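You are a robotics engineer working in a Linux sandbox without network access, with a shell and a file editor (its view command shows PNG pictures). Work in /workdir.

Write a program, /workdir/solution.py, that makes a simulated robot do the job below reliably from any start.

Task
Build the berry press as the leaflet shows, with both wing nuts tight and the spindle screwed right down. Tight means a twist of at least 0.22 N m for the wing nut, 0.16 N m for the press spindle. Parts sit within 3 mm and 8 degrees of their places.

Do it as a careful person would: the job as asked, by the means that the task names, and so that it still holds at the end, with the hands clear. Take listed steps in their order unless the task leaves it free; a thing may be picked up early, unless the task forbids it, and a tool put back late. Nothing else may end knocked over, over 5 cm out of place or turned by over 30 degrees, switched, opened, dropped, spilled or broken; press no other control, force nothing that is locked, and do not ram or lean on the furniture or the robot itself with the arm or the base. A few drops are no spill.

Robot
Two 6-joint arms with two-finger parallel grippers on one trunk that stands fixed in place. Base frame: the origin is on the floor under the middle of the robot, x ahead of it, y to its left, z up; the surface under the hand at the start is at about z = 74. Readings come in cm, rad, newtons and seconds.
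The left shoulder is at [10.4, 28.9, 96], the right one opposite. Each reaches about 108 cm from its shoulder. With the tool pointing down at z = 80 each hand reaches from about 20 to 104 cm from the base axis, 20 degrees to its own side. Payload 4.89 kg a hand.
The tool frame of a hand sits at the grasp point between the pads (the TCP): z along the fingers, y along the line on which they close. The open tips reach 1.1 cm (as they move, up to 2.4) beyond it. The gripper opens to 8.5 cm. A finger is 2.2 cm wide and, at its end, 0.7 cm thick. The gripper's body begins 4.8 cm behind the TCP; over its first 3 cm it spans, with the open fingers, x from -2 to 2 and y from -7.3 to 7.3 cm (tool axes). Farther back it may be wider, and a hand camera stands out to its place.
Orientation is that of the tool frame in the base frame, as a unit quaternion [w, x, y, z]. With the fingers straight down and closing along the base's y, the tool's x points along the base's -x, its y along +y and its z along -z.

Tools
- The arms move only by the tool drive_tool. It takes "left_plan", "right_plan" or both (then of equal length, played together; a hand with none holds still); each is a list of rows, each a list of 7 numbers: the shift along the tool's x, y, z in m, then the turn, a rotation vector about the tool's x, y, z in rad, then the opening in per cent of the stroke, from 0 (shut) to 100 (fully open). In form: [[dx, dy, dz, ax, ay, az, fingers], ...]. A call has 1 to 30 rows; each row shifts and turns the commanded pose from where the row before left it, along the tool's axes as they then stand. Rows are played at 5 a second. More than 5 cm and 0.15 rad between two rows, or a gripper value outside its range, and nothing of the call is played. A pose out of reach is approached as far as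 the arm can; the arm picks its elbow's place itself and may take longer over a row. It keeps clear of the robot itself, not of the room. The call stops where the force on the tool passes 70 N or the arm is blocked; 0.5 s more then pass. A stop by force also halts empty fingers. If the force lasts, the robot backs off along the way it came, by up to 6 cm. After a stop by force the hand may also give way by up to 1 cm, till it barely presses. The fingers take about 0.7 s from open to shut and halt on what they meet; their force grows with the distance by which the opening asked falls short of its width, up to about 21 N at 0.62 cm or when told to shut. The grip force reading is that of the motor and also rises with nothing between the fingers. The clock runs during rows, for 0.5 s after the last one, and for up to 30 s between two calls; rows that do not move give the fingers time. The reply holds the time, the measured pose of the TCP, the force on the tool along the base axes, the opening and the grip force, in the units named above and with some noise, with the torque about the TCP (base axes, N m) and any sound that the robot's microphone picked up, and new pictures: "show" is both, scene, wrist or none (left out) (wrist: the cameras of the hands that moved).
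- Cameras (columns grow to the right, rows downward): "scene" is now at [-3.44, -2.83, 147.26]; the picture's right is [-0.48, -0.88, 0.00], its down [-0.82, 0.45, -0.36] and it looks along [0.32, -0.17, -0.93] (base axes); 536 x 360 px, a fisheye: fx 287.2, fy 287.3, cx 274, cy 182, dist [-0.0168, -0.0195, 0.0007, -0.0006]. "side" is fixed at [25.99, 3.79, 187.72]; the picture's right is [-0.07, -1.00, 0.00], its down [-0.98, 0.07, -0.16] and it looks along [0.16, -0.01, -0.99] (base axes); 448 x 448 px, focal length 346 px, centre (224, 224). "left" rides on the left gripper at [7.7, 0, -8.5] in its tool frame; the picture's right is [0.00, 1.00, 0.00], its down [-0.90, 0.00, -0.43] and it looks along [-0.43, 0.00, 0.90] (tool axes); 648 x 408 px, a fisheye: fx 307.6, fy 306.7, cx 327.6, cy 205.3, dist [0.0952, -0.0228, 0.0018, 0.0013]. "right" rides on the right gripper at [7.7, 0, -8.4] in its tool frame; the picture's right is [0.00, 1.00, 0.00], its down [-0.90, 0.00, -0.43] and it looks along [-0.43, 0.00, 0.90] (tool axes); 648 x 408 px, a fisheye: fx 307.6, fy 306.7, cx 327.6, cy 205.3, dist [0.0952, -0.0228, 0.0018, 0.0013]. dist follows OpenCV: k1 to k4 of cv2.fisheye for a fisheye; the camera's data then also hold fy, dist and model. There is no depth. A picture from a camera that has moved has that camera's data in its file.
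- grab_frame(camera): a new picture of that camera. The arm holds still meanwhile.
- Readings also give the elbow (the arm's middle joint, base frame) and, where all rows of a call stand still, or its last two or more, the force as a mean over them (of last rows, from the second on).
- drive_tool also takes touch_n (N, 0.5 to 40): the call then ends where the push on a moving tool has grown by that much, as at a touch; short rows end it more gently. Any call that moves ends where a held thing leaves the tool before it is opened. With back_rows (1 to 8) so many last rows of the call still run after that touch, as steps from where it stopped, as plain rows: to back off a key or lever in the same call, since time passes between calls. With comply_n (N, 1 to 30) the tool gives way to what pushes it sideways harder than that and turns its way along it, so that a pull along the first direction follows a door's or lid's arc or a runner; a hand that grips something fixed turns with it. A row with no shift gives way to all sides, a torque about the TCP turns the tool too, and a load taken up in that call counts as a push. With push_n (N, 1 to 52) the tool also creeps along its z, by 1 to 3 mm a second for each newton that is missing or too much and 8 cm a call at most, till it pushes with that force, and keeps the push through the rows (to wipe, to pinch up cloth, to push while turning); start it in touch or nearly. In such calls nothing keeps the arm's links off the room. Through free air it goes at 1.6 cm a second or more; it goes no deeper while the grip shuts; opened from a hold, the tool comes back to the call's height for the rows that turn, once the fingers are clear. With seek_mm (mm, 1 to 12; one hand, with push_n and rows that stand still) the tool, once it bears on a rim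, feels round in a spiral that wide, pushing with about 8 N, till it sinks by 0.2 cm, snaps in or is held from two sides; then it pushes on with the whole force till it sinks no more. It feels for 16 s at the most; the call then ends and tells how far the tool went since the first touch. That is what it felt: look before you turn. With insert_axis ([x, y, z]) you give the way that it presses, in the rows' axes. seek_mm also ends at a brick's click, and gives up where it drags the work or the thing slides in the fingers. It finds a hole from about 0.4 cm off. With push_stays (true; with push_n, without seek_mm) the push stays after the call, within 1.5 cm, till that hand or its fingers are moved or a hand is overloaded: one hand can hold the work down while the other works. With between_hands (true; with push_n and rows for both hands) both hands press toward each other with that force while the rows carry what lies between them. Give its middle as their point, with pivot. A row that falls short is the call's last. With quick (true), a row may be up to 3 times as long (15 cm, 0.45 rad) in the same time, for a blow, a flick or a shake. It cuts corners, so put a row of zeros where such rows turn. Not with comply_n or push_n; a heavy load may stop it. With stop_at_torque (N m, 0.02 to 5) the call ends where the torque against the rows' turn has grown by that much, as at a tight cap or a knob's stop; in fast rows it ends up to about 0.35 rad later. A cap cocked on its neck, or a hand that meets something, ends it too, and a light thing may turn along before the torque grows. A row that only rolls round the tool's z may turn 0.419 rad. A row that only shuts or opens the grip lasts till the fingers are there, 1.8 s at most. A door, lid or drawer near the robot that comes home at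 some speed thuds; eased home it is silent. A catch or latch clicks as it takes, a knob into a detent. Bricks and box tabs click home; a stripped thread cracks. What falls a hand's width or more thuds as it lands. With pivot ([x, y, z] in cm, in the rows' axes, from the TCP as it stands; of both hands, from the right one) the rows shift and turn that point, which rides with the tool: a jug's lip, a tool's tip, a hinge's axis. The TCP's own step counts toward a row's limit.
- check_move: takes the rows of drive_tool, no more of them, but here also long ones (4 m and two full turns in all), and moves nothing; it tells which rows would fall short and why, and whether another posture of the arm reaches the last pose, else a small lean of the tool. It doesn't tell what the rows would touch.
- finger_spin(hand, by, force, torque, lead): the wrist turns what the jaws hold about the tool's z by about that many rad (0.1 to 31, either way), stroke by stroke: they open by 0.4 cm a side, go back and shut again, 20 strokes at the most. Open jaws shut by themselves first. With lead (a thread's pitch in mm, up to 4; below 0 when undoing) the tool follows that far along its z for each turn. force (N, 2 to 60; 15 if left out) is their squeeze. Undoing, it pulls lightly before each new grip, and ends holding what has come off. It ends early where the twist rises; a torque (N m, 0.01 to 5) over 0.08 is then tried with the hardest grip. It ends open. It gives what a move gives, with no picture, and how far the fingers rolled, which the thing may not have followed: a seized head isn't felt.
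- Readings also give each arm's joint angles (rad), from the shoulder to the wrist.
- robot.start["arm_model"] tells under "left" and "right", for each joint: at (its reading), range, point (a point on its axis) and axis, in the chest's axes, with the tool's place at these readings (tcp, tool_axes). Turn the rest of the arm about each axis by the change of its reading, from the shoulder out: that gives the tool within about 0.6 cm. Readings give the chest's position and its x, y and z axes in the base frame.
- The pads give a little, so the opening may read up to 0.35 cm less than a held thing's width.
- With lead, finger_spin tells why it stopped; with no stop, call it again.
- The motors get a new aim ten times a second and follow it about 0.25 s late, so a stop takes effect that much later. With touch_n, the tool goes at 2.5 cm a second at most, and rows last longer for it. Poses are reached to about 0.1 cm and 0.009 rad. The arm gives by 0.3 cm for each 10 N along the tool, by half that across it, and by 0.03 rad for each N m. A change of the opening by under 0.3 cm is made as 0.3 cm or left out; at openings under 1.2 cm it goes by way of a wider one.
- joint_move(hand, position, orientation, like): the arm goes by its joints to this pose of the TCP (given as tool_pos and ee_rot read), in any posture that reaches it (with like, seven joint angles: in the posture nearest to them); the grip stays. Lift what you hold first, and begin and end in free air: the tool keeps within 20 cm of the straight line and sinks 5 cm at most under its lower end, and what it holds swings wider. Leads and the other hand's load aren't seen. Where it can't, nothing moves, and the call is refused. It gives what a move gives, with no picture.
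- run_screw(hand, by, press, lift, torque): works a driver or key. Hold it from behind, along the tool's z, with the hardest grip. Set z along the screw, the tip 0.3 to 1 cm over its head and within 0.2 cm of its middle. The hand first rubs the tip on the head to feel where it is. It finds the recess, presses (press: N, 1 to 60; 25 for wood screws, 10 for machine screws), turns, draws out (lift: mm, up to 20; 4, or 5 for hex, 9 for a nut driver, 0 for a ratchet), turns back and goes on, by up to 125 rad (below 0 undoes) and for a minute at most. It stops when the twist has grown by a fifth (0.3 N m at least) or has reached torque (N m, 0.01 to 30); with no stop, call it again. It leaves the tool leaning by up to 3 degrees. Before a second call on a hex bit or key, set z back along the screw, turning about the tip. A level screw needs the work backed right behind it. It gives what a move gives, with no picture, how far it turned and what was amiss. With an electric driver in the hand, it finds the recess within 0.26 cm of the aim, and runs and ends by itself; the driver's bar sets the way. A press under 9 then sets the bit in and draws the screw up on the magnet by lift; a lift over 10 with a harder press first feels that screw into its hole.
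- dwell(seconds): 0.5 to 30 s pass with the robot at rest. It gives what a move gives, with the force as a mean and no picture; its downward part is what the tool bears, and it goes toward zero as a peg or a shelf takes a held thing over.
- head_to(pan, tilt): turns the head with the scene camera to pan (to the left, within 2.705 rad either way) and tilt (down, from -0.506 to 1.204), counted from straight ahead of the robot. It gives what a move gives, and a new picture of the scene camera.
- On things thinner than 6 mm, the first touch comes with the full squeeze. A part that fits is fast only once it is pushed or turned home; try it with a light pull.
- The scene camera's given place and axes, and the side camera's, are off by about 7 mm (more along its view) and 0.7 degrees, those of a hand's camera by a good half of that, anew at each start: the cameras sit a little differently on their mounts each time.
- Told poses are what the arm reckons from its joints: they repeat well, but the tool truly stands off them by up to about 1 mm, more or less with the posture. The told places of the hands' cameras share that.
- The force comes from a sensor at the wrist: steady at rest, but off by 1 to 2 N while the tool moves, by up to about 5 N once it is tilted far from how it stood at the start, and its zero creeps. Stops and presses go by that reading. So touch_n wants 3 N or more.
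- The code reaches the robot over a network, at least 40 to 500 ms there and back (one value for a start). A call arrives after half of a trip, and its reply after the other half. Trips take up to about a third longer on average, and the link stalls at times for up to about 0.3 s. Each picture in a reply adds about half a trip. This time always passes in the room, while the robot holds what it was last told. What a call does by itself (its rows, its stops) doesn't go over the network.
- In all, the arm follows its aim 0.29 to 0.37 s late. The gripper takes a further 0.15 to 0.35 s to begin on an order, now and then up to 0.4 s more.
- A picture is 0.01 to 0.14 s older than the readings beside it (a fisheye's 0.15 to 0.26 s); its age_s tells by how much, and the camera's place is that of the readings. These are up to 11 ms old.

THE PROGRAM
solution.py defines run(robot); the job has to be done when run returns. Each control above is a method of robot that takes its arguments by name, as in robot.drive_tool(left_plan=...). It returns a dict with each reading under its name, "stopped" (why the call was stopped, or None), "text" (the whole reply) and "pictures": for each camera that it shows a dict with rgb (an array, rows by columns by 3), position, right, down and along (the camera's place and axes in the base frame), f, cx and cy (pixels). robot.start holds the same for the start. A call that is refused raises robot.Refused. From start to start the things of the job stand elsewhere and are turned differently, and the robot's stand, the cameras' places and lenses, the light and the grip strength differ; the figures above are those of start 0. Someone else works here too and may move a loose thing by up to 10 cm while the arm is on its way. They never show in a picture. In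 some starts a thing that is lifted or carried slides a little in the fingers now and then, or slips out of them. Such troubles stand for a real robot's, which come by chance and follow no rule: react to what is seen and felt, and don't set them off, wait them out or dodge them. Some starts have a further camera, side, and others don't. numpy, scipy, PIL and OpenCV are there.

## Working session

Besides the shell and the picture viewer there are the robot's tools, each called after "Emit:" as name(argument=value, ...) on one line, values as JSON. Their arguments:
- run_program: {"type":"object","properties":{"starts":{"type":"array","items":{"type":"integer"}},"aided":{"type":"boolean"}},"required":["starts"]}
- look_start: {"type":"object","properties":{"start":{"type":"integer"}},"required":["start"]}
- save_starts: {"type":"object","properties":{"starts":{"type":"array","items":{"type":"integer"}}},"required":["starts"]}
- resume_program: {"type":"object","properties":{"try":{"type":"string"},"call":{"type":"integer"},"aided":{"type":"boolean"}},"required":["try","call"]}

Start 0 reads:
time_s: 0.0
left_tool_pos: [54.49, 44.22, 109.96]
left_ee_rot: [0.0, 0.0, 1.0, 0.0]
left_ft_force: [0.0, 0.0, 0.0]
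left_moment: [0.0, 0.0, 0.0]
left_gripper_width: 8.52
left_grip_force: 0.1
left_joint angles: [-0.326, -0.054, 0.0, 1.735, 1.681, 1.571, -0.325]
left_elbow: [4.03, 40.6, 138.4]
right_tool_pos: [55.31, -9.1, 99.64]
right_ee_rot: [0.0, 0.0, 1.0, 0.0]
right_ft_force: [0.0, 0.0, 0.0]
right_moment: [0.0, 0.0, 0.0]
right_gripper_width: 8.52
right_grip_force: 0.1
right_joint angles: [0.36, 0.258, 0.0, 1.658, 1.916, 1.571, 0.36]
right_elbow: [15.88, -37.51, 137.11]
chest position: [0.0, 0.0, 96.01]
chest axes: [[1.0, 0.0, 0.0], [0.0, 1.0, 0.0], [0.0, 0.0, 1.0]]
head pan, tilt: [-0.503, 1.201]
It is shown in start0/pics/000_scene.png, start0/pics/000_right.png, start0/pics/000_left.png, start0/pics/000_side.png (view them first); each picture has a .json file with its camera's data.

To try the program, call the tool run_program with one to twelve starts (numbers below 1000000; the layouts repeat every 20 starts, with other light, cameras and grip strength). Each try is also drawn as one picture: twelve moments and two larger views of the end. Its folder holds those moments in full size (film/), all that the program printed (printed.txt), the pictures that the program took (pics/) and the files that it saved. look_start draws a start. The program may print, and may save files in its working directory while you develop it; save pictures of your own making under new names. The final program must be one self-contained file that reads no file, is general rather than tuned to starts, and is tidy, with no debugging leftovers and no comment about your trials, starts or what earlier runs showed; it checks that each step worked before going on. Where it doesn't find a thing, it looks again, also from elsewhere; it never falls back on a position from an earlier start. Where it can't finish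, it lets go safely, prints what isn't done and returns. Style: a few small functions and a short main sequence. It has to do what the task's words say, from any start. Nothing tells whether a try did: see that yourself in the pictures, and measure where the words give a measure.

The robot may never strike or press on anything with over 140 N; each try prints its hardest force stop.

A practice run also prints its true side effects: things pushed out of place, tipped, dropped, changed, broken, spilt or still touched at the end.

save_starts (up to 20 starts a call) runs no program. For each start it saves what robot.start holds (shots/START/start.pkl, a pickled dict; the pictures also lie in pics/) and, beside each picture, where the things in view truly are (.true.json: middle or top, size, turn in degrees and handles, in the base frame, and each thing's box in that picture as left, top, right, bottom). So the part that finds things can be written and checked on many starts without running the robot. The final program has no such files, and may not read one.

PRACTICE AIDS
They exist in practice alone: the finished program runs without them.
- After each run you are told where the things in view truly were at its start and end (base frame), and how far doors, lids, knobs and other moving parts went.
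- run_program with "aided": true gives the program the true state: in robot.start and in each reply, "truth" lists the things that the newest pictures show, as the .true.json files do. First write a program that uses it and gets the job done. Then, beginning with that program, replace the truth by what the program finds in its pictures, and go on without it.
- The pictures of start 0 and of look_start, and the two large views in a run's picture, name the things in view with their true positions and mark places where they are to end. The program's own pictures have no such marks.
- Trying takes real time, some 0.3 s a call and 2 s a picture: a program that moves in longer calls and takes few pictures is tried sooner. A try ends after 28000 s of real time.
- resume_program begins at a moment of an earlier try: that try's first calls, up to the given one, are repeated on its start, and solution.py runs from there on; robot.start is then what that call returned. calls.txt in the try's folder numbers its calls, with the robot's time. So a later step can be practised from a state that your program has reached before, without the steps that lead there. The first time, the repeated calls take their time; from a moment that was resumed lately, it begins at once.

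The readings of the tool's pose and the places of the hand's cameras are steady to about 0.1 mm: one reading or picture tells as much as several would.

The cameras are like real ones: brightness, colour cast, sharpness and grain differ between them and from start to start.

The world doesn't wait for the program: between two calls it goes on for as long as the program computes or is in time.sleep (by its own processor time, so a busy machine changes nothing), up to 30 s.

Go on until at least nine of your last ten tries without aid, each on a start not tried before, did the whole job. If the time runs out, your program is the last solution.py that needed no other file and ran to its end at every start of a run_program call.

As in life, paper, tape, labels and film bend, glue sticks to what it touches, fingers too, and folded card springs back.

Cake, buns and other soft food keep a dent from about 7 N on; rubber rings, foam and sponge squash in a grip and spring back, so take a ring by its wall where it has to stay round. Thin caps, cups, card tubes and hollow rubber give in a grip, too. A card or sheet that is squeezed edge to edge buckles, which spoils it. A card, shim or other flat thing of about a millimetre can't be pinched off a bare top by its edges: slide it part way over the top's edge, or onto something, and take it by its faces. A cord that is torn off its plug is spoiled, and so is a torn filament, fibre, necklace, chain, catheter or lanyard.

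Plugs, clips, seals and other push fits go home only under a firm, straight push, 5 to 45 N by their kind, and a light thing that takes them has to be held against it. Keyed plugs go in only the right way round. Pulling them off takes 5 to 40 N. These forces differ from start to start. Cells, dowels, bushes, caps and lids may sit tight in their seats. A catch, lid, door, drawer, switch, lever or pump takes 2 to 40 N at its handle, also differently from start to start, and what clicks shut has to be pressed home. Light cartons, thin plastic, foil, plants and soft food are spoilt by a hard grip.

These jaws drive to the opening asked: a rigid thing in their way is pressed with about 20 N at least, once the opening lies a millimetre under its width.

```bash
cd /workdir; ls -laR . | head -50; for f in start0/pics/*.json; do echo $f; cat $f; echo; done; nproc; free -g
```

```text
.:
total 16
drwxr-xr-x  4 agent agent 4096 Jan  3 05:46 .
drwxr-xr-x 22 root  root  4096 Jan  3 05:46 ..
drwxr-xr-x  2 agent agent 4096 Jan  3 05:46 pics
drwxr-xr-x  3 agent agent 4096 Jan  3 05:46 start0

./pics:
total 8
drwxr-xr-x 2 agent agent 4096 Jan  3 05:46 .
drwxr-xr-x 4 agent agent 4096 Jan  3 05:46 ..

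./start0:
total 12
drwxr-xr-x 3 agent agent 4096 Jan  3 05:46 .
drwxr-xr-x 4 agent agent 4096 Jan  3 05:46 ..
drwxr-xr-x 2 agent agent 4096 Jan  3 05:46 pics

./start0/pics:
total 1484
drwxr-xr-x 2 agent agent   4096 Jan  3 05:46 .
drwxr-xr-x 3 agent agent   4096 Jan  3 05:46 ..
-rw-r--r-- 1 agent agent    268 Jan  1  1970 000_left.json
-rw-r--r-- 1 agent agent 419658 Jan  1  1970 000_left.png
-rw-r--r-- 1 agent agent    269 Jan  1  1970 000_right.json
-rw-r--r-- 1 agent agent 398348 Jan  1  1970 000_right.png
-rw-r--r-- 1 agent agent    273 Jan  1  1970 000_scene.json
-rw-r--r-- 1 agent agent 315798 Jan  1  1970 000_scene.png
-rw-r--r-- 1 agent agent    196 Jan  1  1970 000_side.json
-rw-r--r-- 1 agent agent 348481 Jan  1  1970 000_side.png
start0/pics/000_left.json
{"position": [46.81, 44.25, 118.4], "right": [-0.0004, 1.0, 0.0001], "down": [0.9026, 0.0004, 0.4305], "along": [0.4305, 0.0003, -0.9026], "f": 307.6, "cx": 327.6, "cy": 205.3, "fy": 306.7, "dist": [0.0952, -0.0228, 0.0018, 0.0013], "model": "fisheye", "age_s": 0.174}
start0/pics/000_right.json
{"position": [47.48, -9.17, 107.99], "right": [-0.0005, 1.0, 0.0004], "down": [0.9025, 0.0003, 0.4308], "along": [0.4308, 0.0005, -0.9025], "f": 307.6, "cx": 327.6, "cy": 205.3, "fy": 306.7, "dist": [0.0952, -0.0228, 0.0018, 0.0013], "model": "fisheye", "age_s": 0.223}
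start0/pics/000_scene.json
{"position": [-3.44, -2.83, 147.26], "right": [-0.4818, -0.8763, 0.0], "down": [-0.8167, 0.449, -0.3624], "along": [0.3175, -0.1746, -0.932], "f": 287.2, "cx": 274.0, "cy": 182.0, "fy": 287.3, "dist": [-0.0168, -0.0195, 0.0007, -0.0006], "model": "fisheye", "age_s": 0.223}
start0/pics/000_side.json
{"position": [25.99, 3.79, 187.72], "right": [-0.0675, -0.9977, 0.0], "down": [-0.9849, 0.0666, -0.1599], "along": [0.1595, -0.0108, -0.9871], "f": 346.5, "cx": 224.0, "cy": 224.0, "age_s": 0.092}
2
               total        used        free      shared  buff/cache   available
Mem:               3           0           3           0           0           3
Swap:              0           0           0
```

View /workdir/start0/pics/000_scene.png

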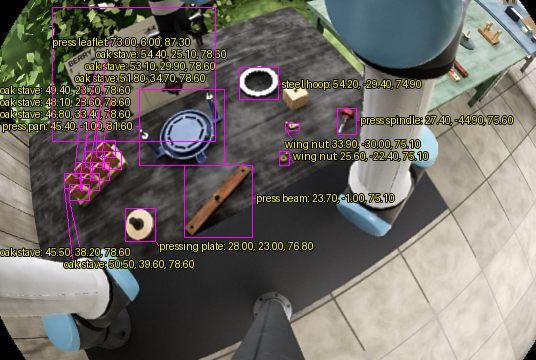

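View /workdir/start0/pics/000_right.png

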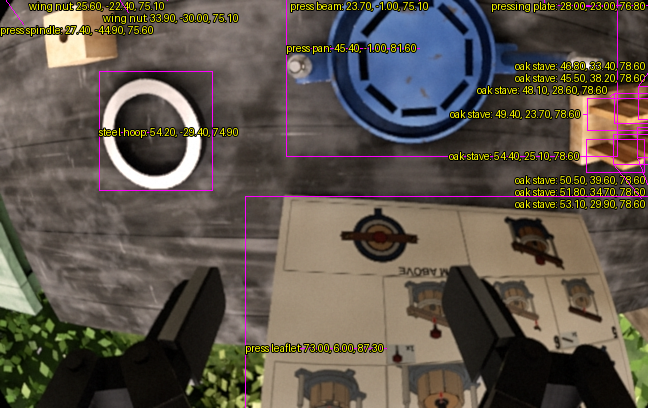

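View /workdir/start0/pics/000_left.png

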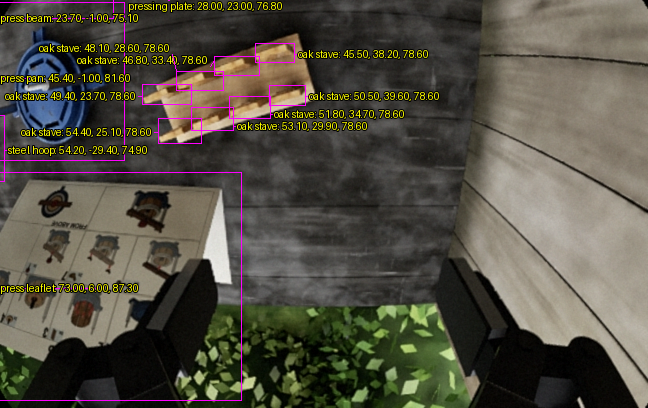

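View /workdir/start0/pics/000_side.png

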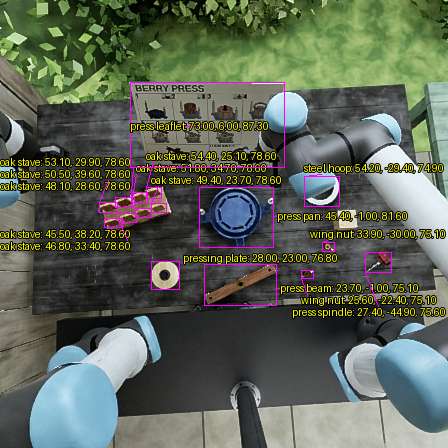

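Emit:
save_starts(starts=[0,1,2,3,4,5,6,7,8,9,10,11,12,13,14,15,16,17,18,19])

```text
shots/0: start.pkl, pics/000_scene.true.json, pics/000_right.true.json, pics/000_left.true.json, pics/000_side.true.json
shots/1: start.pkl, pics/000_scene.true.json, pics/000_right.true.json, pics/000_left.true.json, pics/000_side.true.json
shots/2: start.pkl, pics/000_scene.true.json, pics/000_right.true.json, pics/000_left.true.json, pics/000_side.true.json
shots/3: start.pkl, pics/000_scene.true.json, pics/000_right.true.json, pics/000_left.true.json, pics/000_side.true.json
shots/4: start.pkl, pics/000_scene.true.json, pics/000_right.true.json, pics/000_left.true.json, pics/000_side.true.json
shots/5: start.pkl, pics/000_scene.true.json, pics/000_right.true.json, pics/000_left.true.json, pics/000_side.true.json
shots/6: start.pkl, pics/000_scene.true.json, pics/000_right.true.json, pics/000_left.true.json, pics/000_side.true.json
shots/7: start.pkl, pics/000_scene.true.json, pics/000_right.true.json, pics/000_left.true.json, pics/000_side.true.json
shots/8: start.pkl, pics/000_scene.true.json, pics/000_right.true.json, pics/000_left.true.json, pics/000_side.true.json
shots/9: start.pkl, pics/000_scene.true.json, pics/000_right.true.json, pics/000_left.true.json, pics/000_side.true.json
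shots/10: start.pkl, pics/000_scene.true.json, pics/000_right.true.json, pics/000_left.true.json, pics/000_side.true.json
shots/11: start.pkl, pics/000_scene.true.json, pics/000_right.true.json, pics/000_left.true.json, pics/000_side.true.json
shots/12: start.pkl, pics/000_scene.true.json, pics/000_right.true.json, pics/000_left.true.json, pics/000_side.true.json
shots/13: start.pkl, pics/000_scene.true.json, pics/000_right.true.json, pics/000_left.true.json, pics/000_side.true.json
shots/14: start.pkl, pics/000_scene.true.json, pics/000_right.true.json, pics/000_left.true.json, pics/000_side.true.json
shots/15: start.pkl, pics/000_scene.true.json, pics/000_right.true.json, pics/000_left.true.json, pics/000_side.true.json
shots/16: start.pkl, pics/000_scene.true.json, pics/000_right.true.json, pics/000_left.true.json, pics/000_side.true.json
shots/17: start.pkl, pics/000_scene.true.json, pics/000_right.true.json, pics/000_left.true.json, pics/000_side.true.json
shots/18: start.pkl, pics/000_scene.true.json, pics/000_right.true.json, pics/000_left.true.json, pics/000_side.true.json
shots/19: start.pkl, pics/000_scene.true.json, pics/000_right.true.json, pics/000_left.true.json, pics/000_side.true.json
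```

```bash
cd /workdir; ls shots/0 shots/0/pics; cat shots/0/pics/000_side.true.json; python3 -c "
import pickle
s=pickle.load(open('shots/0/start.pkl','rb'))
for k,v in s.items():
    if k=='pictures':
        for c,p in v.items(): print(c,{a:(b if a!='rgb' else b.shape) for a,b in p.items()})
    else: print(k,repr(v))
"; python3 -c "import cv2,scipy,numpy,sys;print(cv2.__version__,scipy.__version__,numpy.__version__,sys.version)"; pip list 2>/dev/null
```

```text
shots/0:
pics
start.pkl

shots/0/pics:
000_left.json
000_left.png
000_left.true.json
000_right.json
000_right.png
000_right.true.json
000_scene.json
000_scene.png
000_scene.true.json
000_side.json
000_side.png
000_side.true.json
{"time_s": 0.0, "things": [{"name": "press pan", "centre": [45.4, -1.0, 81.6], "size": [23.6, 19.5, 15.2], "yaw": -84.0, "tilt": 0, "foot_top_z": [74.0, 89.2], "box": [199, 187, 273, 247]}, {"name": "pressing plate", "centre": [28.0, 23.0, 76.8], "size": [8.8, 8.8, 5.6], "yaw": -179.0, "tilt": 0, "foot_top_z": [74.0, 79.6], "box": [151, 261, 179, 289]}, {"name": "oak stave", "centre": [45.5, 38.2, 78.6], "size": [3.6, 0.8, 8.0], "yaw": -75.0, "tilt": 0, "foot_top_z": [74.6, 82.6], "box": [104, 218, 122, 227]}, {"name": "oak stave", "centre": [46.8, 33.4, 78.6], "size": [3.6, 0.8, 8.0], "yaw": -75.0, "tilt": 0, "foot_top_z": [74.6, 82.6], "box": [119, 213, 136, 222]}, {"name": "oak stave", "centre": [48.1, 28.6, 78.6], "size": [3.6, 0.8, 8.0], "yaw": -75.0, "tilt": 0, "foot_top_z": [74.6, 82.6], "box": [135, 208, 151, 217]}, {"name": "oak stave", "centre": [49.4, 23.7, 78.6], "size": [3.6, 0.8, 8.0], "yaw": -75.0, "tilt": 0, "foot_top_z": [74.6, 82.6], "box": [151, 203, 166, 212]}, {"name": "oak stave", "centre": [50.5, 39.6, 78.6], "size": [3.6, 0.8, 8.0], "yaw": -75.0, "tilt": 0,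 "foot_top_z": [74.6, 82.6], "box": [99, 202, 117, 212]}, {"name": "oak stave", "centre": [51.8, 34.7, 78.6], "size": [3.6, 0.8, 8.0], "yaw": -75.0, "tilt": 0, "foot_top_z": [74.6, 82.6], "box": [115, 197, 132, 207]}, {"name": "oak stave", "centre": [53.1, 29.9, 78.6], "size": [3.6, 0.8, 8.0], "yaw": -75.0, "tilt": 0, "foot_top_z": [74.6, 82.6], "box": [131, 192, 147, 202]}, {"name": "oak stave", "centre": [54.4, 25.1, 78.6], "size": [3.6, 0.8, 8.0], "yaw": -75.0, "tilt": 0, "foot_top_z": [74.6, 82.6], "box": [146, 187, 161, 198]}, {"name": "steel hoop", "centre": [54.2, -29.4, 74.9], "size": [13.0, 13.0, 1.8], "yaw": -101.0, "tilt": 0, "foot_top_z": [74.0, 75.8], "box": [304, 176, 339, 206]}, {"name": "press beam", "centre": [23.7, -1.0, 75.1], "size": [24.0, 3.0, 2.2], "yaw": 112.0, "tilt": 0, "foot_top_z": [74.0, 76.2], "box": [204, 264, 276, 305]}, {"name": "wing nut", "centre": [25.6, -22.4, 75.1], "size": [4.4, 1.9, 2.2], "yaw": -66.0, "tilt": 0, "foot_top_z": [74.0, 76.2], "box": [301, 270, 313, 278]}, {"name": "wing nut", "centre": [33.9, -30.0, 75.1], "size": [4.4, 1.9, 2.2], "yaw": -133.0, "tilt": 0, "foot_top_z": [74.0, 76.2], "box": [322, 242, 334, 251]}, {"name": "press spindle", "centre": [27.4, -44.9, 75.6], "size": [4.8, 4.8, 7.7], "yaw": -175.0, "tilt": 72, "foot_top_z": [71.3, 79.9], "box": [365, 252, 391, 272]}, {"name": "press leaflet", "centre": [73.0, 6.0, 87.3], "size": [42.0, 19.3, 26.5], "yaw": -94.0, "tilt": 0, "foot_top_z": [74.0, 100.5], "box": [130, 82, 284, 167]}]}stopped None
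text 'time_s: 0.0\nleft_tool_pos: [54.49, 44.22, 109.96]\nleft_ee_rot: [0.0, 0.0, 1.0, 0.0]\nleft_ft_force: [0.0, 0.0, 0.0]\nleft_moment: [0.0, 0.0, 0.0]\nleft_gripper_width: 8.52\nleft_grip_force: 0.1\nleft_joint angles: [-0.326, -0.054, 0.0, 1.735, 1.681, 1.571, -0.325]\nleft_elbow: [4.03, 40.6, 138.4]\nright_tool_pos: [55.31, -9.1, 99.64]\nright_ee_rot: [0.0, 0.0, 1.0, 0.0]\nright_ft_force: [0.0, 0.0, 0.0]\nright_moment: [0.0, 0.0, 0.0]\nright_gripper_width: 8.52\nright_grip_force: 0.1\nright_joint angles: [0.36, 0.258, 0.0, 1.658, 1.916, 1.571, 0.36]\nright_elbow: [15.88, -37.51, 137.11]\nchest position: [0.0, 0.0, 96.01]\nchest axes: [[1.0, 0.0, 0.0], [0.0, 1.0, 0.0], [0.0, 0.0, 1.0]]\nhead pan, tilt: [-0.503, 1.201]'
time_s 0.0
left_tool_pos [54.49, 44.22, 109.96]
left_ee_rot [0.0, 0.0, 1.0, 0.0]
left_ft_force [0.0, 0.0, 0.0]
left_moment [0.0, 0.0, 0.0]
left_gripper_width 8.52
left_grip_force 0.1
left_joint angles [-0.326, -0.054, 0.0, 1.735, 1.681, 1.571, -0.325]
left_elbow [4.03, 40.6, 138.4]
right_tool_pos [55.31, -9.1, 99.64]
right_ee_rot [0.0, 0.0, 1.0, 0.0]
right_ft_force [0.0, 0.0, 0.0]
right_moment [0.0, 0.0, 0.0]
right_gripper_width 8.52
right_grip_force 0.1
right_joint angles [0.36, 0.258, 0.0, 1.658, 1.916, 1.571, 0.36]
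right_elbow [15.88, -37.51, 137.11]
chest position [0.0, 0.0, 96.01]
chest axes [[1.0, 0.0, 0.0], [0.0, 1.0, 0.0], [0.0, 0.0, 1.0]]
head pan, tilt [-0.503, 1.201]
scene {'position': array([ -3.44,  -2.83, 147.26]), 'right': array([-0.4818, -0.8763,  0.    ]), 'down': array([-0.8167,  0.449 , -0.3624]), 'along': array([ 0.3175, -0.1746, -0.932 ]), 'f': 287.2, 'cx': 274.0, 'cy': 182.0, 'fy': 287.3, 'dist': array([-0.0168, -0.0195,  0.0007, -0.0006]), 'model': 'fisheye', 'age_s': 0.223, 'rgb': (360, 536, 3)}
right {'position': array([ 47.48,  -9.17, 107.99]), 'right': array([-5.e-04,  1.e+00,  4.e-04]), 'down': array([9.025e-01, 3.000e-04, 4.308e-01]), 'along': array([ 4.308e-01,  5.000e-04, -9.025e-01]), 'f': 307.6, 'cx': 327.6, 'cy': 205.3, 'fy': 306.7, 'dist': array([ 0.0952, -0.0228,  0.0018,  0.0013]), 'model': 'fisheye', 'age_s': 0.223, 'rgb': (408, 648, 3)}
left {'position': array([ 46.81,  44.25, 118.4 ]), 'right': array([-4.e-04,  1.e+00,  1.e-04]), 'down': array([9.026e-01, 4.000e-04, 4.305e-01]), 'along': array([ 4.305e-01,  3.000e-04, -9.026e-01]), 'f': 307.6, 'cx': 327.6, 'cy': 205.3, 'fy': 306.7, 'dist': array([ 0.0952, -0.0228,  0.0018,  0.0013]), 'model': 'fisheye', 'age_s': 0.174, 'rgb': (408, 648, 3)}
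side {'position': array([ 25.99,   3.79, 187.72]), 'right': array([-0.0675, -0.9977,  0.    ]), 'down': array([-0.9849,  0.0666, -0.1599]), 'along': array([ 0.1595, -0.0108, -0.9871]), 'f': 346.5, 'cx': 224.0, 'cy': 224.0, 'age_s': 0.092, 'rgb': (448, 448, 3)}
arm_model {'left': {'at': [-0.3255, -0.05411, 0.0, 1.73433, 1.68005, 1.57045, -0.32498], 'range': [[-2.96706, 2.96706], [-1.65806, 1.95477], [0.0, 0.0], [0.03491, 2.86234], [-1.15192, 4.76475], [-2.96706, 2.96706], [-3.05433, 3.05433]], 'point': [[6.0, 42.0, 0.0], [10.41, 28.92, 0.0], [10.41, 28.92, 0.0], [4.05, 40.6, 42.44], [40.97, 53.06, 38.16], [45.03, 41.03, 38.16], [54.5, 44.23, 28.16]], 'axis': [[0.0, 0.0, -1.0], [-0.3198, 0.9475, 0.0], [0.0, 0.0, 0.0], [-0.3198, 0.9475, 0.0], [0.3198, -0.9475, 0.0], [0.9475, 0.3198, -0.0001], [0.0, 0.0003, 1.0]], 'slides': [False, False, False, False, False, False, False], 'tcp': [54.5, 44.22, 13.95], 'tool_axes': [[-1.0, -0.0006, 0.0], [-0.0006, 1.0, -0.0003], [0.0, -0.0003, -1.0]]}, 'right': {'at': [0.36041, 0.25761, 0.0, 1.65824, 1.91637, 1.57115, 0.36006], 'range': [[-2.96706, 2.96706], [-1.65806, 1.95477], [0.0, 0.0], [0.03491, 2.86234], [-1.15192, 4.76475], [-2.96706, 2.96706], [-3.05433, 3.05433]], 'point': [[6.0, -42.0, 0.0], [1.13, -29.09, 0.0], [1.13, -29.09, 0.0], [15.89, -37.53, 41.1], [50.41, -24.52, 27.84], [45.93, -12.63, 27.84], [55.29, -9.11, 17.84]], 'axis': [[0.0, 0.0, 1.0], [-0.3527, 0.9358, 0.0], [0.0, 0.0, 0.0], [-0.3527, 0.9358, 0.0], [0.3527, -0.9358, 0.0], [-0.9358, -0.3527, -0.0006], [0.0006, -0.0001, -1.0]], 'slides': [False, False, False, False, False, False, False], 'tcp': [55.3, -9.11, 3.64], 'tool_axes': [[-1.0, -0.0003, -0.0006], [-0.0003, 1.0, -0.0001], [0.0006, -0.0001, -1.0]]}}
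4.12.0 1.16.1 2.3.5 3.13.15 (main, Aug  5 2026, 12:25:43) [GCC 15.3.0]
```

```bash
cd /workdir; mkdir -p dev; cat > dev/list.py <<'E'
import pickle,json,glob
import numpy as np
for s in range(20):
    st=pickle.load(open(f'shots/{s}/start.pkl','rb'))
    print('---',s,st['left_tool_pos'],st['right_tool_pos'],st['chest position'],st['chest axes'][0],st['head pan, tilt'],list(st['pictures']))
    t=json.load(open(f'shots/{s}/pics/000_side.true.json'))['things']
    sv=[x for x in t if x['name']=='oak stave']
    print('   staves',len(sv),np.mean([x['centre'] for x in sv],0).round(1),sv[0]['size'],[x['yaw'] for x in sv])
    for x in t:
        if x['name']!='oak stave': print('  ',x['name'],x['centre'],x['size'],x['yaw'],x['tilt'],x['foot_top_z'],{k:v for k,v in x.items() if k not in ('name','centre','size','yaw','tilt','foot_top_z','box')})
E
python3 dev/list.py
python3 - <<'E'
from PIL import Image
for cam in ['side','scene']:
  for h in range(2):
    ims=[Image.open(f'/workdir/shots/{s}/pics/000_{cam}.png') for s in range(h*10,h*10+10)]
    w,hh=ims[0].size
    M=Image.new('RGB',(w*4,hh*3))
    for i,im in enumerate(ims): M.paste(im,((i%4)*w,(i//4)*hh))
    M.save(f'/workdir/dev/m_{cam}{h}.png')
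E
```

```text
--- 0 [54.49, 44.22, 109.96] [55.31, -9.1, 99.64] [0.0, 0.0, 96.01] [1.0, 0.0, 0.0] [-0.503, 1.201] ['scene', 'right', 'left', 'side']
   staves 8 [50.  31.6 78.6] [3.6, 0.8, 8.0] [-75.0, -75.0, -75.0, -75.0, -75.0, -75.0, -75.0, -75.0]
   press pan [45.4, -1.0, 81.6] [23.6, 19.5, 15.2] -84.0 0 [74.0, 89.2] {}
   pressing plate [28.0, 23.0, 76.8] [8.8, 8.8, 5.6] -179.0 0 [74.0, 79.6] {}
   steel hoop [54.2, -29.4, 74.9] [13.0, 13.0, 1.8] -101.0 0 [74.0, 75.8] {}
   press beam [23.7, -1.0, 75.1] [24.0, 3.0, 2.2] 112.0 0 [74.0, 76.2] {}
   wing nut [25.6, -22.4, 75.1] [4.4, 1.9, 2.2] -66.0 0 [74.0, 76.2] {}
   wing nut [33.9, -30.0, 75.1] [4.4, 1.9, 2.2] -133.0 0 [74.0, 76.2] {}
   press spindle [27.4, -44.9, 75.6] [4.8, 4.8, 7.7] -175.0 72 [71.3, 79.9] {}
   press leaflet [73.0, 6.0, 87.3] [42.0, 19.3, 26.5] -94.0 0 [74.0, 100.5] {}
--- 1 [61.94, 24.49, 105.25] [54.76, -25.89, 106.52] [-0.01, -0.0, 96.0] [1.0, 0.0, 0.0] [-0.222, 1.031] ['scene', 'right', 'left', 'side']
   staves 8 [53.6 20.  78.6] [3.6, 0.8, 8.0] [-70.0, -70.0, -70.0, -70.0, -70.0, -70.0, -70.0, -70.0]
   press pan [46.8, -7.6, 81.6] [23.6, 19.5, 15.2] -84.0 0 [74.0, 89.2] {}
   pressing plate [35.7, 27.2, 76.8] [8.8, 8.8, 5.6] -123.0 0 [74.0, 79.6] {}
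   steel hoop [46.6, -31.9, 74.9] [13.0, 13.0, 1.8] 117.0 0 [74.0, 75.8] {}
   press beam [25.7, 3.3, 75.1] [24.0, 3.0, 2.2] 76.0 0 [74.0, 76.2] {}
   wing nut [33.1, -32.5, 75.1] [4.4, 1.9, 2.2] -66.0 0 [74.0, 76.2] {}
   wing nut [28.4, -35.6, 75.1] [4.4, 1.9, 2.2] -98.0 0 [74.0, 76.2] {}
   press spindle [46.4, -50.2, 75.6] [4.8, 4.8, 7.7] 2.0 73 [71.8, 79.3] {}
   stave rack [53.6, 20.0, 75.2] [20.8, 8.8, 2.4] -70.0 0 [74.0, 76.4] {}
--- 2 [50.48, 36.24, 103.75] [54.41, -13.53, 99.72] [-0.0, -0.0, 96.0] [1.0, 0.0, 0.0] [-0.031, 0.976] ['scene', 'right', 'left', 'side']
   staves 8 [43.8 26.  78.6] [3.6, 0.8, 8.0] [-98.0, -98.0, -98.0, -98.0, -98.0, -98.0, -98.0, -98.0]
   press pan [45.7, -1.3, 81.6] [23.6, 19.5, 15.2] -94.0 0 [74.0, 89.2] {}
   pressing plate [29.1, 24.3, 76.8] [8.8, 8.8, 5.6] -70.0 0 [74.0, 79.6] {}
   steel hoop [45.8, -27.9, 74.9] [13.0, 13.0, 1.8] -97.0 0 [74.0, 75.8] {}
   press beam [25.5, -1.5, 75.1] [24.0, 3.0, 2.2] -106.0 0 [74.0, 76.2] {}
   wing nut [27.9, -23.5, 75.1] [4.4, 1.9, 2.2] -62.0 0 [74.0, 76.2] {}
   wing nut [23.5, -34.4, 75.1] [4.4, 1.9, 2.2] -59.0 0 [74.0, 76.2] {}
   press spindle [54.5, -46.5, 75.6] [4.8, 4.8, 7.7] -134.0 72 [72.1, 79.0] {}
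   press leaflet [75.0, -17.3, 87.3] [42.0, 19.3, 26.5] -93.0 0 [74.0, 100.5] {}
--- 3 [52.05, 20.82, 103.09] [56.21, -22.98, 100.34] [0.0, -0.01, 96.0] [1.0, 0.0, 0.0] [0.094, 0.92] ['scene', 'right', 'left', 'side']
   staves 8 [54.4 23.5 78.6] [3.6, 0.8, 8.0] [-76.0, -76.0, -76.0, -76.0, -76.0, -76.0, -76.0, -76.0]
   press pan [47.7, -8.8, 81.6] [23.6, 19.5, 15.2] -175.0 0 [74.0, 89.2] {}
   pressing plate [35.8, 24.7, 76.8] [8.8, 8.8, 5.6] -129.0 0 [74.0, 79.6] {}
   steel hoop [54.3, -33.8, 74.9] [13.0, 13.0, 1.8] -177.0 0 [74.0, 75.8] {}
   press beam [31.1, -12.0, 75.1] [24.0, 3.0, 2.2] -87.0 0 [74.0, 76.2] {}
   wing nut [41.4, -29.8, 75.1] [4.4, 1.9, 2.2] 161.0 0 [74.0, 76.2] {}
   wing nut [41.9, -35.2, 75.1] [4.4, 1.9, 2.2] 134.0 0 [74.0, 76.2] {}
   press spindle [62.5, -48.6, 75.6] [4.8, 4.8, 7.7] -134.0 72 [72.1, 79.0] {}
   stave rack [54.4, 23.5, 75.2] [20.8, 8.8, 2.4] -76.0 0 [74.0, 76.4] {}
--- 4 [49.07, 27.0, 110.19] [69.82, -25.37, 101.61] [0.01, -0.01, 95.99] [1.0, 0.0, 0.0] [-0.11, 0.791] ['scene', 'right', 'left', 'side']
   staves 8 [64.4 22.2 78.6] [3.6, 0.8, 8.0] [-93.0, -93.0, -93.0, -93.0, -93.0, -93.0, -93.0, -93.0]
   press pan [57.4, -4.5, 81.6] [23.6, 19.5, 15.2] -178.0 0 [74.0, 89.2] {}
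   pressing plate [43.0, 23.1, 76.8] [8.8, 8.8, 5.6] 48.0 0 [74.0, 79.6] {}
   steel hoop [60.9, -28.9, 74.9] [13.0, 13.0, 1.8] 155.0 0 [74.0, 75.8] {}
   press beam [34.2, 1.8, 75.1] [24.0, 3.0, 2.2] 80.0 0 [74.0, 76.2] {}
   wing nut [37.5, -23.1, 75.1] [4.4, 1.9, 2.2] 96.0 0 [74.0, 76.2] {}
   wing nut [39.6, -35.9, 75.1] [4.4, 1.9, 2.2] 12.0 0 [74.0, 76.2] {}
   press spindle [67.0, -56.2, 75.6] [4.8, 4.8, 7.7] -71.0 72 [72.1, 79.0] {}
   press leaflet [83.4, -13.5, 87.3] [42.0, 19.3, 26.5] -89.0 0 [74.0, 100.5] {}
--- 5 [51.72, 21.65, 103.15] [56.73, -21.72, 106.23] [-0.01, 0.01, 96.01] [1.0, 0.0, 0.0] [-0.127, 0.983] ['scene', 'right', 'left', 'side']
   staves 8 [52.7 21.2 78.6] [3.6, 0.8, 8.0] [-116.0, -116.0, -116.0, -116.0, -116.0, -116.0, -116.0, -116.0]
   press pan [51.9, -8.4, 81.6] [23.6, 19.5, 15.2] -103.0 0 [74.0, 89.2] {}
   pressing plate [32.7, 19.8, 76.8] [8.8, 8.8, 5.6] 97.0 0 [74.0, 79.6] {}
   steel hoop [55.4, -32.5, 74.9] [13.0, 13.0, 1.8] -26.0 0 [74.0, 75.8] {}
   press beam [28.6, -1.7, 75.1] [24.0, 3.0, 2.2] -83.0 0 [74.0, 76.2] {}
   wing nut [36.2, -25.7, 75.1] [4.4, 1.9, 2.2] -170.0 0 [74.0, 76.2] {}
   wing nut [34.7, -35.0, 75.1] [4.4, 1.9, 2.2] 155.0 0 [74.0, 76.2] {}
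   press spindle [55.7, -49.3, 75.6] [4.8, 4.8, 7.7] 60.0 72 [72.1, 79.0] {}
   stave rack [52.7, 21.2, 75.2] [20.8, 8.8, 2.4] -116.0 0 [74.0, 76.4] {}
--- 6 [64.03, 38.05, 101.24] [65.03, -19.4, 100.93] [-0.0, -0.01, 96.0] [1.0, 0.0, 0.0] [-0.251, 0.99] ['scene', 'right', 'left', 'side']
   staves 8 [69.2 20.5 78.6] [3.6, 0.8, 8.0] [-103.0, -103.0, -103.0, -103.0, -103.0, -103.0, -103.0, -103.0]
   press pan [59.1, -7.2, 81.6] [23.6, 19.5, 15.2] -4.0 0 [74.0, 89.2] {}
   pressing plate [52.1, 13.8, 76.8] [8.8, 8.8, 5.6] 116.0 0 [74.0, 79.6] {}
   steel hoop [58.2, -29.8, 74.9] [13.0, 13.0, 1.8] -65.0 0 [74.0, 75.8] {}
   press beam [39.5, -5.7, 75.1] [24.0, 3.0, 2.2] -92.0 0 [74.0, 76.2] {}
   wing nut [44.1, -26.3, 75.1] [4.4, 1.9, 2.2] 99.0 0 [74.0, 76.2] {}
   wing nut [38.6, -28.4, 75.1] [4.4, 1.9, 2.2] 158.0 0 [74.0, 76.2] {}
   press spindle [42.6, -42.8, 75.6] [4.8, 4.8, 7.7] 60.0 72 [72.1, 79.0] {}
   press leaflet [86.5, -15.3, 87.3] [42.0, 19.3, 26.5] -100.0 0 [74.0, 100.5] {}
--- 7 [64.85, 32.33, 102.78] [54.59, -12.61, 106.82] [0.01, -0.01, 96.0] [1.0, 0.0, 0.0] [-0.344, 0.644] ['scene', 'right', 'left', 'side']
   staves 8 [55.6 23.  78.6] [3.6, 0.8, 8.0] [-87.0, -87.0, -87.0, -87.0, -87.0, -87.0, -87.0, -87.0]
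   press pan [53.1, -7.9, 81.6] [23.6, 19.5, 15.2] -104.0 0 [74.0, 89.2] {}
   pressing plate [34.9, 18.0, 76.8] [8.8, 8.8, 5.6] 167.0 0 [74.0, 79.6] {}
   steel hoop [49.8, -33.0, 74.9] [13.0, 13.0, 1.8] 25.0 0 [74.0, 75.8] {}
   press beam [31.8, -12.2, 75.1] [24.0, 3.0, 2.2] -110.0 0 [74.0, 76.2] {}
   wing nut [33.5, -27.6, 75.1] [4.4, 1.9, 2.2] -13.0 0 [74.0, 76.2] {}
   wing nut [32.1, -40.8, 75.1] [4.4, 1.9, 2.2] 78.0 0 [74.0, 76.2] {}
   press spindle [34.5, -49.0, 75.6] [4.8, 4.8, 7.7] -176.0 72 [71.8, 79.3] {}
   stave rack [55.7, 23.0, 75.2] [20.8, 8.8, 2.4] -87.0 0 [74.0, 76.4] {}
--- 8 [58.76, 36.99, 104.66] [53.69, -15.97, 108.16] [0.0, 0.01, 95.99] [1.0, 0.0, 0.0] [-0.298, 1.049] ['scene', 'right', 'left', 'side']
   staves 8 [53.  22.7 78.6] [3.6, 0.8, 8.0] [-112.0, -112.0, -112.0, -112.0, -112.0, -112.0, -112.0, -112.0]
   press pan [42.5, -7.2, 81.6] [23.6, 19.5, 15.2] -95.0 0 [74.0, 89.2] {}
   pressing plate [38.7, 14.9, 76.8] [8.8, 8.8, 5.6] 89.0 0 [74.0, 79.6] {}
   steel hoop [49.5, -32.6, 74.9] [13.0, 13.0, 1.8] 84.0 0 [74.0, 75.8] {}
   press beam [26.8, -7.9, 75.1] [24.0, 3.0, 2.2] -99.0 0 [74.0, 76.2] {}
   wing nut [34.7, -33.2, 75.1] [4.4, 1.9, 2.2] -169.0 0 [74.0, 76.2] {}
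   wing nut [24.3, -32.5, 75.1] [4.4, 1.9, 2.2] 13.0 0 [74.0, 76.2] {}
   press spindle [35.7, -52.0, 75.6] [4.8, 4.8, 7.7] -171.0 72 [71.8, 79.4] {}
   press leaflet [71.4, -16.7, 87.3] [42.0, 19.3, 26.5] -87.0 0 [74.0, 100.5] {}
--- 9 [58.01, 22.84, 103.85] [63.88, -27.73, 106.18] [-0.01, 0.01, 96.01] [1.0, 0.0, 0.0] [-0.429, 0.869] ['scene', 'right', 'left', 'side']
   staves 8 [57.2 17.3 78.6] [3.6, 0.8, 8.0] [-58.0, -58.0, -58.0, -58.0, -58.0, -58.0, -58.0, -58.0]
   press pan [50.3, -9.7, 81.6] [23.6, 19.5, 15.2] 72.0 0 [74.0, 89.2] {}
   pressing plate [35.1, 21.4, 76.8] [8.8, 8.8, 5.6] -143.0 0 [74.0, 79.6] {}
   steel hoop [47.7, -33.6, 74.9] [13.0, 13.0, 1.8] 84.0 0 [74.0, 75.8] {}
   press beam [31.7, 1.5, 75.1] [24.0, 3.0, 2.2] 96.0 0 [74.0, 76.2] {}
   wing nut [36.8, -28.4, 75.1] [4.4, 1.9, 2.2] -59.0 0 [74.0, 76.2] {}
   wing nut [28.3, -27.3, 75.1] [4.4, 1.9, 2.2] -52.0 0 [74.0, 76.2] {}
   press spindle [56.3, -54.1, 75.6] [4.8, 4.8, 7.7] -108.0 72 [71.9, 79.3] {}
   stave rack [57.1, 17.3, 75.2] [20.8, 8.8, 2.4] -58.0 0 [74.0, 76.4] {}
--- 10 [49.86, 25.55, 109.46] [67.49, -13.97, 99.6] [0.01, 0.01, 95.99] [1.0, 0.0004, 0.0] [0.007, 0.993] ['scene', 'right', 'left', 'side']
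   staves 8 [68.  24.1 78.6] [3.6, 0.8, 8.0] [-88.0, -88.0, -88.0, -88.0, -88.0, -88.0, -88.0, -88.0]
   press pan [66.1, -1.8, 81.6] [23.6, 19.5, 15.2] -82.0 0 [74.0, 89.2] {}
   pressing plate [48.9, 18.6, 76.8] [8.8, 8.8, 5.6] 160.0 0 [74.0, 79.6] {}
   steel hoop [64.5, -26.5, 74.9] [13.0, 13.0, 1.8] -104.0 0 [74.0, 75.8] {}
   press beam [47.6, -1.0, 75.1] [24.0, 3.0, 2.2] -83.0 0 [74.0, 76.2] {}
   wing nut [51.3, -30.6, 75.1] [4.4, 1.9, 2.2] -56.0 0 [74.0, 76.2] {}
   wing nut [45.2, -31.0, 75.1] [4.4, 1.9, 2.2] 63.0 0 [74.0, 76.2] {}
   press spindle [58.0, -50.4, 75.6] [4.8, 4.8, 7.7] -171.0 72 [71.8, 79.3] {}
   press leaflet [90.4, -9.5, 87.3] [42.0, 19.3, 26.5] -94.0 0 [74.0, 100.5] {}
--- 11 [48.17, 47.91, 109.69] [56.02, -1.28, 104.81] [0.0, 0.01, 96.01] [1.0, 0.0, 0.0] [-0.241, 1.082] ['scene', 'right', 'left', 'side']
   staves 8 [53.7 31.2 78.6] [3.6, 0.8, 8.0] [-76.0, -76.0, -76.0, -76.0, -76.0, -76.0, -76.0, -76.0]
   press pan [48.3, 2.5, 81.6] [23.6, 19.5, 15.2] -9.0 0 [74.0, 89.2] {}
   pressing plate [37.0, 25.1, 76.8] [8.8, 8.8, 5.6] 166.0 0 [74.0, 79.6] {}
   steel hoop [55.8, -22.5, 74.9] [13.0, 13.0, 1.8] -79.0 0 [74.0, 75.8] {}
   press beam [27.4, 17.4, 75.1] [24.0, 3.0, 2.2] -94.0 0 [74.0, 76.2] {}
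   wing nut [30.9, -4.5, 75.1] [4.4, 1.9, 2.2] -58.0 0 [74.0, 76.2] {}
   wing nut [34.1, -18.7, 75.1] [4.4, 1.9, 2.2] 67.0 0 [74.0, 76.2] {}
   press spindle [35.6, -41.9, 75.6] [4.8, 4.8, 7.7] -167.0 72 [72.1, 79.0] {}
   press leaflet [78.9, 5.1, 87.3] [42.0, 19.3, 26.5] -95.0 0 [74.0, 100.5] {}
--- 12 [52.05, 33.04, 106.01] [55.58, -7.2, 109.21] [-0.0, 0.0, 96.02] [1.0, 0.0, 0.0] [0.105, 0.955] ['scene', 'right', 'left', 'side']
   staves 8 [62.  29.9 78.6] [3.6, 0.8, 8.0] [-98.0, -98.0, -98.0, -98.0, -98.0, -98.0, -98.0, -98.0]
   press pan [55.2, 1.4, 81.6] [23.6, 19.5, 15.2] -119.0 0 [74.0, 89.2] {}
   pressing plate [34.6, 29.5, 76.8] [8.8, 8.8, 5.6] 91.0 0 [74.0, 79.6] {}
   steel hoop [56.2, -22.7, 74.9] [13.0, 13.0, 1.8] -82.0 0 [74.0, 75.8] {}
   press beam [35.5, 10.4, 75.1] [24.0, 3.0, 2.2] 98.0 0 [74.0, 76.2] {}
   wing nut [43.6, -24.8, 75.1] [4.4, 1.9, 2.2] 92.0 0 [74.0, 76.2] {}
   wing nut [36.8, -24.3, 75.1] [4.4, 1.9, 2.2] -55.0 0 [74.0, 76.2] {}
   press spindle [59.6, -43.3, 75.6] [4.8, 4.8, 7.7] -167.0 72 [72.1, 79.0] {}
   stave rack [62.0, 29.9, 75.2] [20.8, 8.8, 2.4] -98.0 0 [74.0, 76.4] {}
--- 13 [67.23, 38.17, 104.74] [62.42, -21.26, 108.71] [-0.0, -0.01, 96.02] [1.0, 0.0, 0.0] [-0.229, 0.902] ['scene', 'right', 'left', 'side']
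   staves 8 [58.7 20.1 78.6] [3.6, 0.8, 8.0] [-115.0, -115.0, -115.0, -115.0, -115.0, -115.0, -115.0, -115.0]
   press pan [56.7, -7.6, 81.6] [23.6, 19.5, 15.2] -5.0 0 [74.0, 89.2] {}
   pressing plate [37.1, 9.7, 76.8] [8.8, 8.8, 5.6] 104.0 0 [74.0, 79.6] {}
   steel hoop [50.2, -30.3, 74.9] [13.0, 13.0, 1.8] -178.0 0 [74.0, 75.8] {}
   press beam [36.4, -9.9, 75.1] [24.0, 3.0, 2.2] 71.0 0 [74.0, 76.2] {}
   wing nut [37.8, -35.8, 75.1] [4.4, 1.9, 2.2] 40.0 0 [74.0, 76.2] {}
   wing nut [41.1, -46.1, 75.1] [4.4, 1.9, 2.2] 145.0 0 [74.0, 76.2] {}
   press spindle [52.9, -48.0, 75.8] [4.8, 4.8, 7.7] 144.0 78 [72.3, 79.4] {}
   press leaflet [83.6, -12.6, 87.3] [42.0, 19.3, 26.5] -90.0 0 [74.0, 100.5] {}
--- 14 [63.5, 33.55, 105.26] [67.01, -20.3, 102.95] [-0.0, 0.01, 95.99] [1.0, 0.0, 0.0] [-0.127, 0.88] ['scene', 'right', 'left', 'side']
   staves 8 [51.5 20.8 78.6] [3.6, 0.8, 8.0] [-89.0, -89.0, -89.0, -89.0, -89.0, -89.0, -89.0, -89.0]
   press pan [41.6, -7.2, 81.6] [23.6, 19.5, 15.2] -89.0 0 [74.0, 89.2] {}
   pressing plate [30.5, 12.4, 76.8] [8.8, 8.8, 5.6] -11.0 0 [74.0, 79.6] {}
   steel hoop [49.8, -29.9, 74.9] [13.0, 13.0, 1.8] 126.0 0 [74.0, 75.8] {}
   press beam [25.3, -10.6, 75.1] [24.0, 3.0, 2.2] -99.0 0 [74.0, 76.2] {}
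   wing nut [35.8, -30.2, 75.1] [4.4, 1.9, 2.2] 11.0 0 [74.0, 76.2] {}
   wing nut [25.1, -43.7, 75.1] [4.4, 1.9, 2.2] -156.0 0 [74.0, 76.2] {}
   press spindle [57.6, -51.4, 75.6] [4.8, 4.8, 7.7] 155.0 72 [72.1, 79.0] {}
   press leaflet [75.9, -5.7, 87.3] [42.0, 19.3, 26.5] -92.0 0 [74.0, 100.5] {}
--- 15 [49.69, 42.68, 104.86] [56.0, -2.44, 107.46] [-0.01, 0.01, 96.01] [1.0, 0.0, 0.0] [0.143, 0.972] ['scene', 'right', 'left', 'side']
   staves 8 [53.7 31.8 78.6] [3.6, 0.8, 8.0] [-105.0, -105.0, -105.0, -105.0, -105.0, -105.0, -105.0, -105.0]
   press pan [52.2, 1.5, 81.6] [23.6, 19.5, 15.2] -97.0 0 [74.0, 89.2] {}
   pressing plate [33.0, 35.4, 76.8] [8.8, 8.8, 5.6] -161.0 0 [74.0, 79.6] {}
   steel hoop [53.0, -21.7, 74.9] [13.0, 13.0, 1.8] -110.0 0 [74.0, 75.8] {}
   press beam [33.9, 10.3, 75.1] [24.0, 3.0, 2.2] -102.0 0 [74.0, 76.2] {}
   wing nut [32.0, -7.3, 75.1] [4.4, 1.9, 2.2] -41.0 0 [74.0, 76.2] {}
   wing nut [36.3, -21.0, 75.1] [4.4, 1.9, 2.2] -163.0 0 [74.0, 76.2] {}
   press spindle [55.4, -46.7, 75.6] [4.8, 4.8, 7.7] -6.0 72 [71.6, 79.5] {}
   stave rack [53.7, 31.8, 75.2] [20.8, 8.8, 2.4] -105.0 0 [74.0, 76.4] {}
--- 16 [62.26, 44.81, 108.24] [55.26, -9.53, 105.46] [0.0, 0.0, 96.0] [1.0, 0.0, 0.0] [0.103, 0.96] ['scene', 'right', 'left', 'side']
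   staves 8 [51.6 29.2 78.6] [3.6, 0.8, 8.0] [-73.0, -73.0, -73.0, -73.0, -73.0, -73.0, -73.0, -73.0]
   press pan [46.8, 4.0, 81.6] [23.6, 19.5, 15.2] 89.0 0 [74.0, 89.2] {}
   pressing plate [31.5, 25.4, 76.8] [8.8, 8.8, 5.6] -2.0 0 [74.0, 79.6] {}
   steel hoop [49.7, -20.3, 74.9] [13.0, 13.0, 1.8] -88.0 0 [74.0, 75.8] {}
   press beam [32.0, 2.2, 75.1] [24.0, 3.0, 2.2] -85.0 0 [74.0, 76.2] {}
   wing nut [37.6, -25.0, 75.1] [4.4, 1.9, 2.2] 110.0 0 [74.0, 76.2] {}
   wing nut [30.4, -23.8, 75.1] [4.4, 1.9, 2.2] -78.0 0 [74.0, 76.2] {}
   press spindle [51.7, -44.2, 75.6] [4.8, 4.8, 7.7] -118.0 72 [72.0, 79.1] {}
   press leaflet [79.3, 7.1, 87.3] [42.0, 19.3, 26.5] -92.0 0 [74.0, 100.5] {}
--- 17 [50.07, 33.32, 105.98] [54.25, -14.39, 107.06] [0.0, -0.01, 96.0] [1.0, 0.0, 0.0] [0.087, 1.004] ['scene', 'right', 'left', 'side']
   staves 8 [48.1 24.2 78.6] [3.6, 0.8, 8.0] [-101.0, -101.0, -101.0, -101.0, -101.0, -101.0, -101.0, -101.0]
   press pan [47.0, -4.5, 81.6] [23.6, 19.5, 15.2] 89.0 0 [74.0, 89.2] {}
   pressing plate [27.9, 8.0, 76.8] [8.8, 8.8, 5.6] -33.0 0 [74.0, 79.6] {}
   steel hoop [52.8, -28.3, 74.9] [13.0, 13.0, 1.8] -77.0 0 [74.0, 75.8] {}
   press beam [27.7, -24.6, 75.1] [24.0, 3.0, 2.2] -84.0 0 [74.0, 76.2] {}
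   wing nut [40.4, -19.4, 75.1] [4.4, 1.9, 2.2] 1.0 0 [74.0, 76.2] {}
   wing nut [37.3, -25.3, 75.1] [4.4, 1.9, 2.2] 47.0 0 [74.0, 76.2] {}
   press spindle [60.0, -40.5, 75.6] [4.8, 4.8, 7.7] 103.0 72 [72.1, 79.0] {}
   stave rack [48.1, 24.1, 75.2] [20.8, 8.8, 2.4] -101.0 0 [74.0, 76.4] {}
--- 18 [57.31, 26.15, 104.06] [50.67, -23.97, 109.78] [0.02, 0.01, 96.01] [1.0, 0.0, 0.0] [-0.319, 0.965] ['scene', 'right', 'left', 'side']
   staves 8 [66.  21.6 78.6] [3.6, 0.8, 8.0] [-88.0, -88.0, -88.0, -88.0, -88.0, -88.0, -88.0, -88.0]
   press pan [56.7, -7.2, 81.6] [23.6, 19.5, 15.2] -97.0 0 [74.0, 89.2] {}
   pressing plate [44.5, 24.9, 76.8] [8.8, 8.8, 5.6] -116.0 0 [74.0, 79.6] {}
   steel hoop [52.9, -30.9, 74.9] [13.0, 13.0, 1.8] 105.0 0 [74.0, 75.8] {}
   press beam [38.9, -4.7, 75.1] [24.0, 3.0, 2.2] 102.0 0 [74.0, 76.2] {}
   wing nut [44.2, -44.6, 75.1] [4.4, 1.9, 2.2] 150.0 0 [74.0, 76.2] {}
   wing nut [35.0, -28.3, 75.1] [4.4, 1.9, 2.2] 174.0 0 [74.0, 76.2] {}
   press spindle [35.0, -48.0, 75.6] [4.8, 4.8, 7.7] -118.0 72 [72.1, 79.0] {}
   stave rack [66.0, 21.6, 75.2] [20.8, 8.8, 2.4] -88.0 0 [74.0, 76.4] {}
--- 19 [57.34, 18.59, 109.94] [69.83, -34.65, 100.45] [0.01, -0.0, 96.02] [1.0, 0.0004, 0.0] [-0.007, 1.031] ['scene', 'right', 'left', 'side']
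   staves 8 [55.3 22.2 78.6] [3.6, 0.8, 8.0] [-113.0, -113.0, -113.0, -113.0, -113.0, -113.0, -113.0, -113.0]
   press pan [53.0, -14.5, 81.6] [23.6, 19.5, 15.2] -96.0 0 [74.0, 89.2] {}
   pressing plate [37.8, 11.2, 76.8] [8.8, 8.8, 5.6] -113.0 0 [74.0, 79.6] {}
   steel hoop [52.1, -35.3, 74.9] [13.0, 13.0, 1.8] 89.0 0 [74.0, 75.8] {}
   press beam [37.9, -17.9, 75.1] [24.0, 3.0, 2.2] -94.0 0 [74.0, 76.2] {}
   wing nut [39.3, -36.8, 75.1] [4.4, 1.9, 2.2] 36.0 0 [74.0, 76.2] {}
   wing nut [38.9, -45.5, 75.1] [4.4, 1.9, 2.2] 100.0 0 [74.0, 76.2] {}
   press spindle [55.3, -55.5, 75.6] [4.8, 4.8, 7.7] 13.0 72 [72.0, 79.1] {}
   press leaflet [80.3, -17.3, 87.3] [42.0, 19.3, 26.5] -75.0 0 [74.0, 100.5] {}
```

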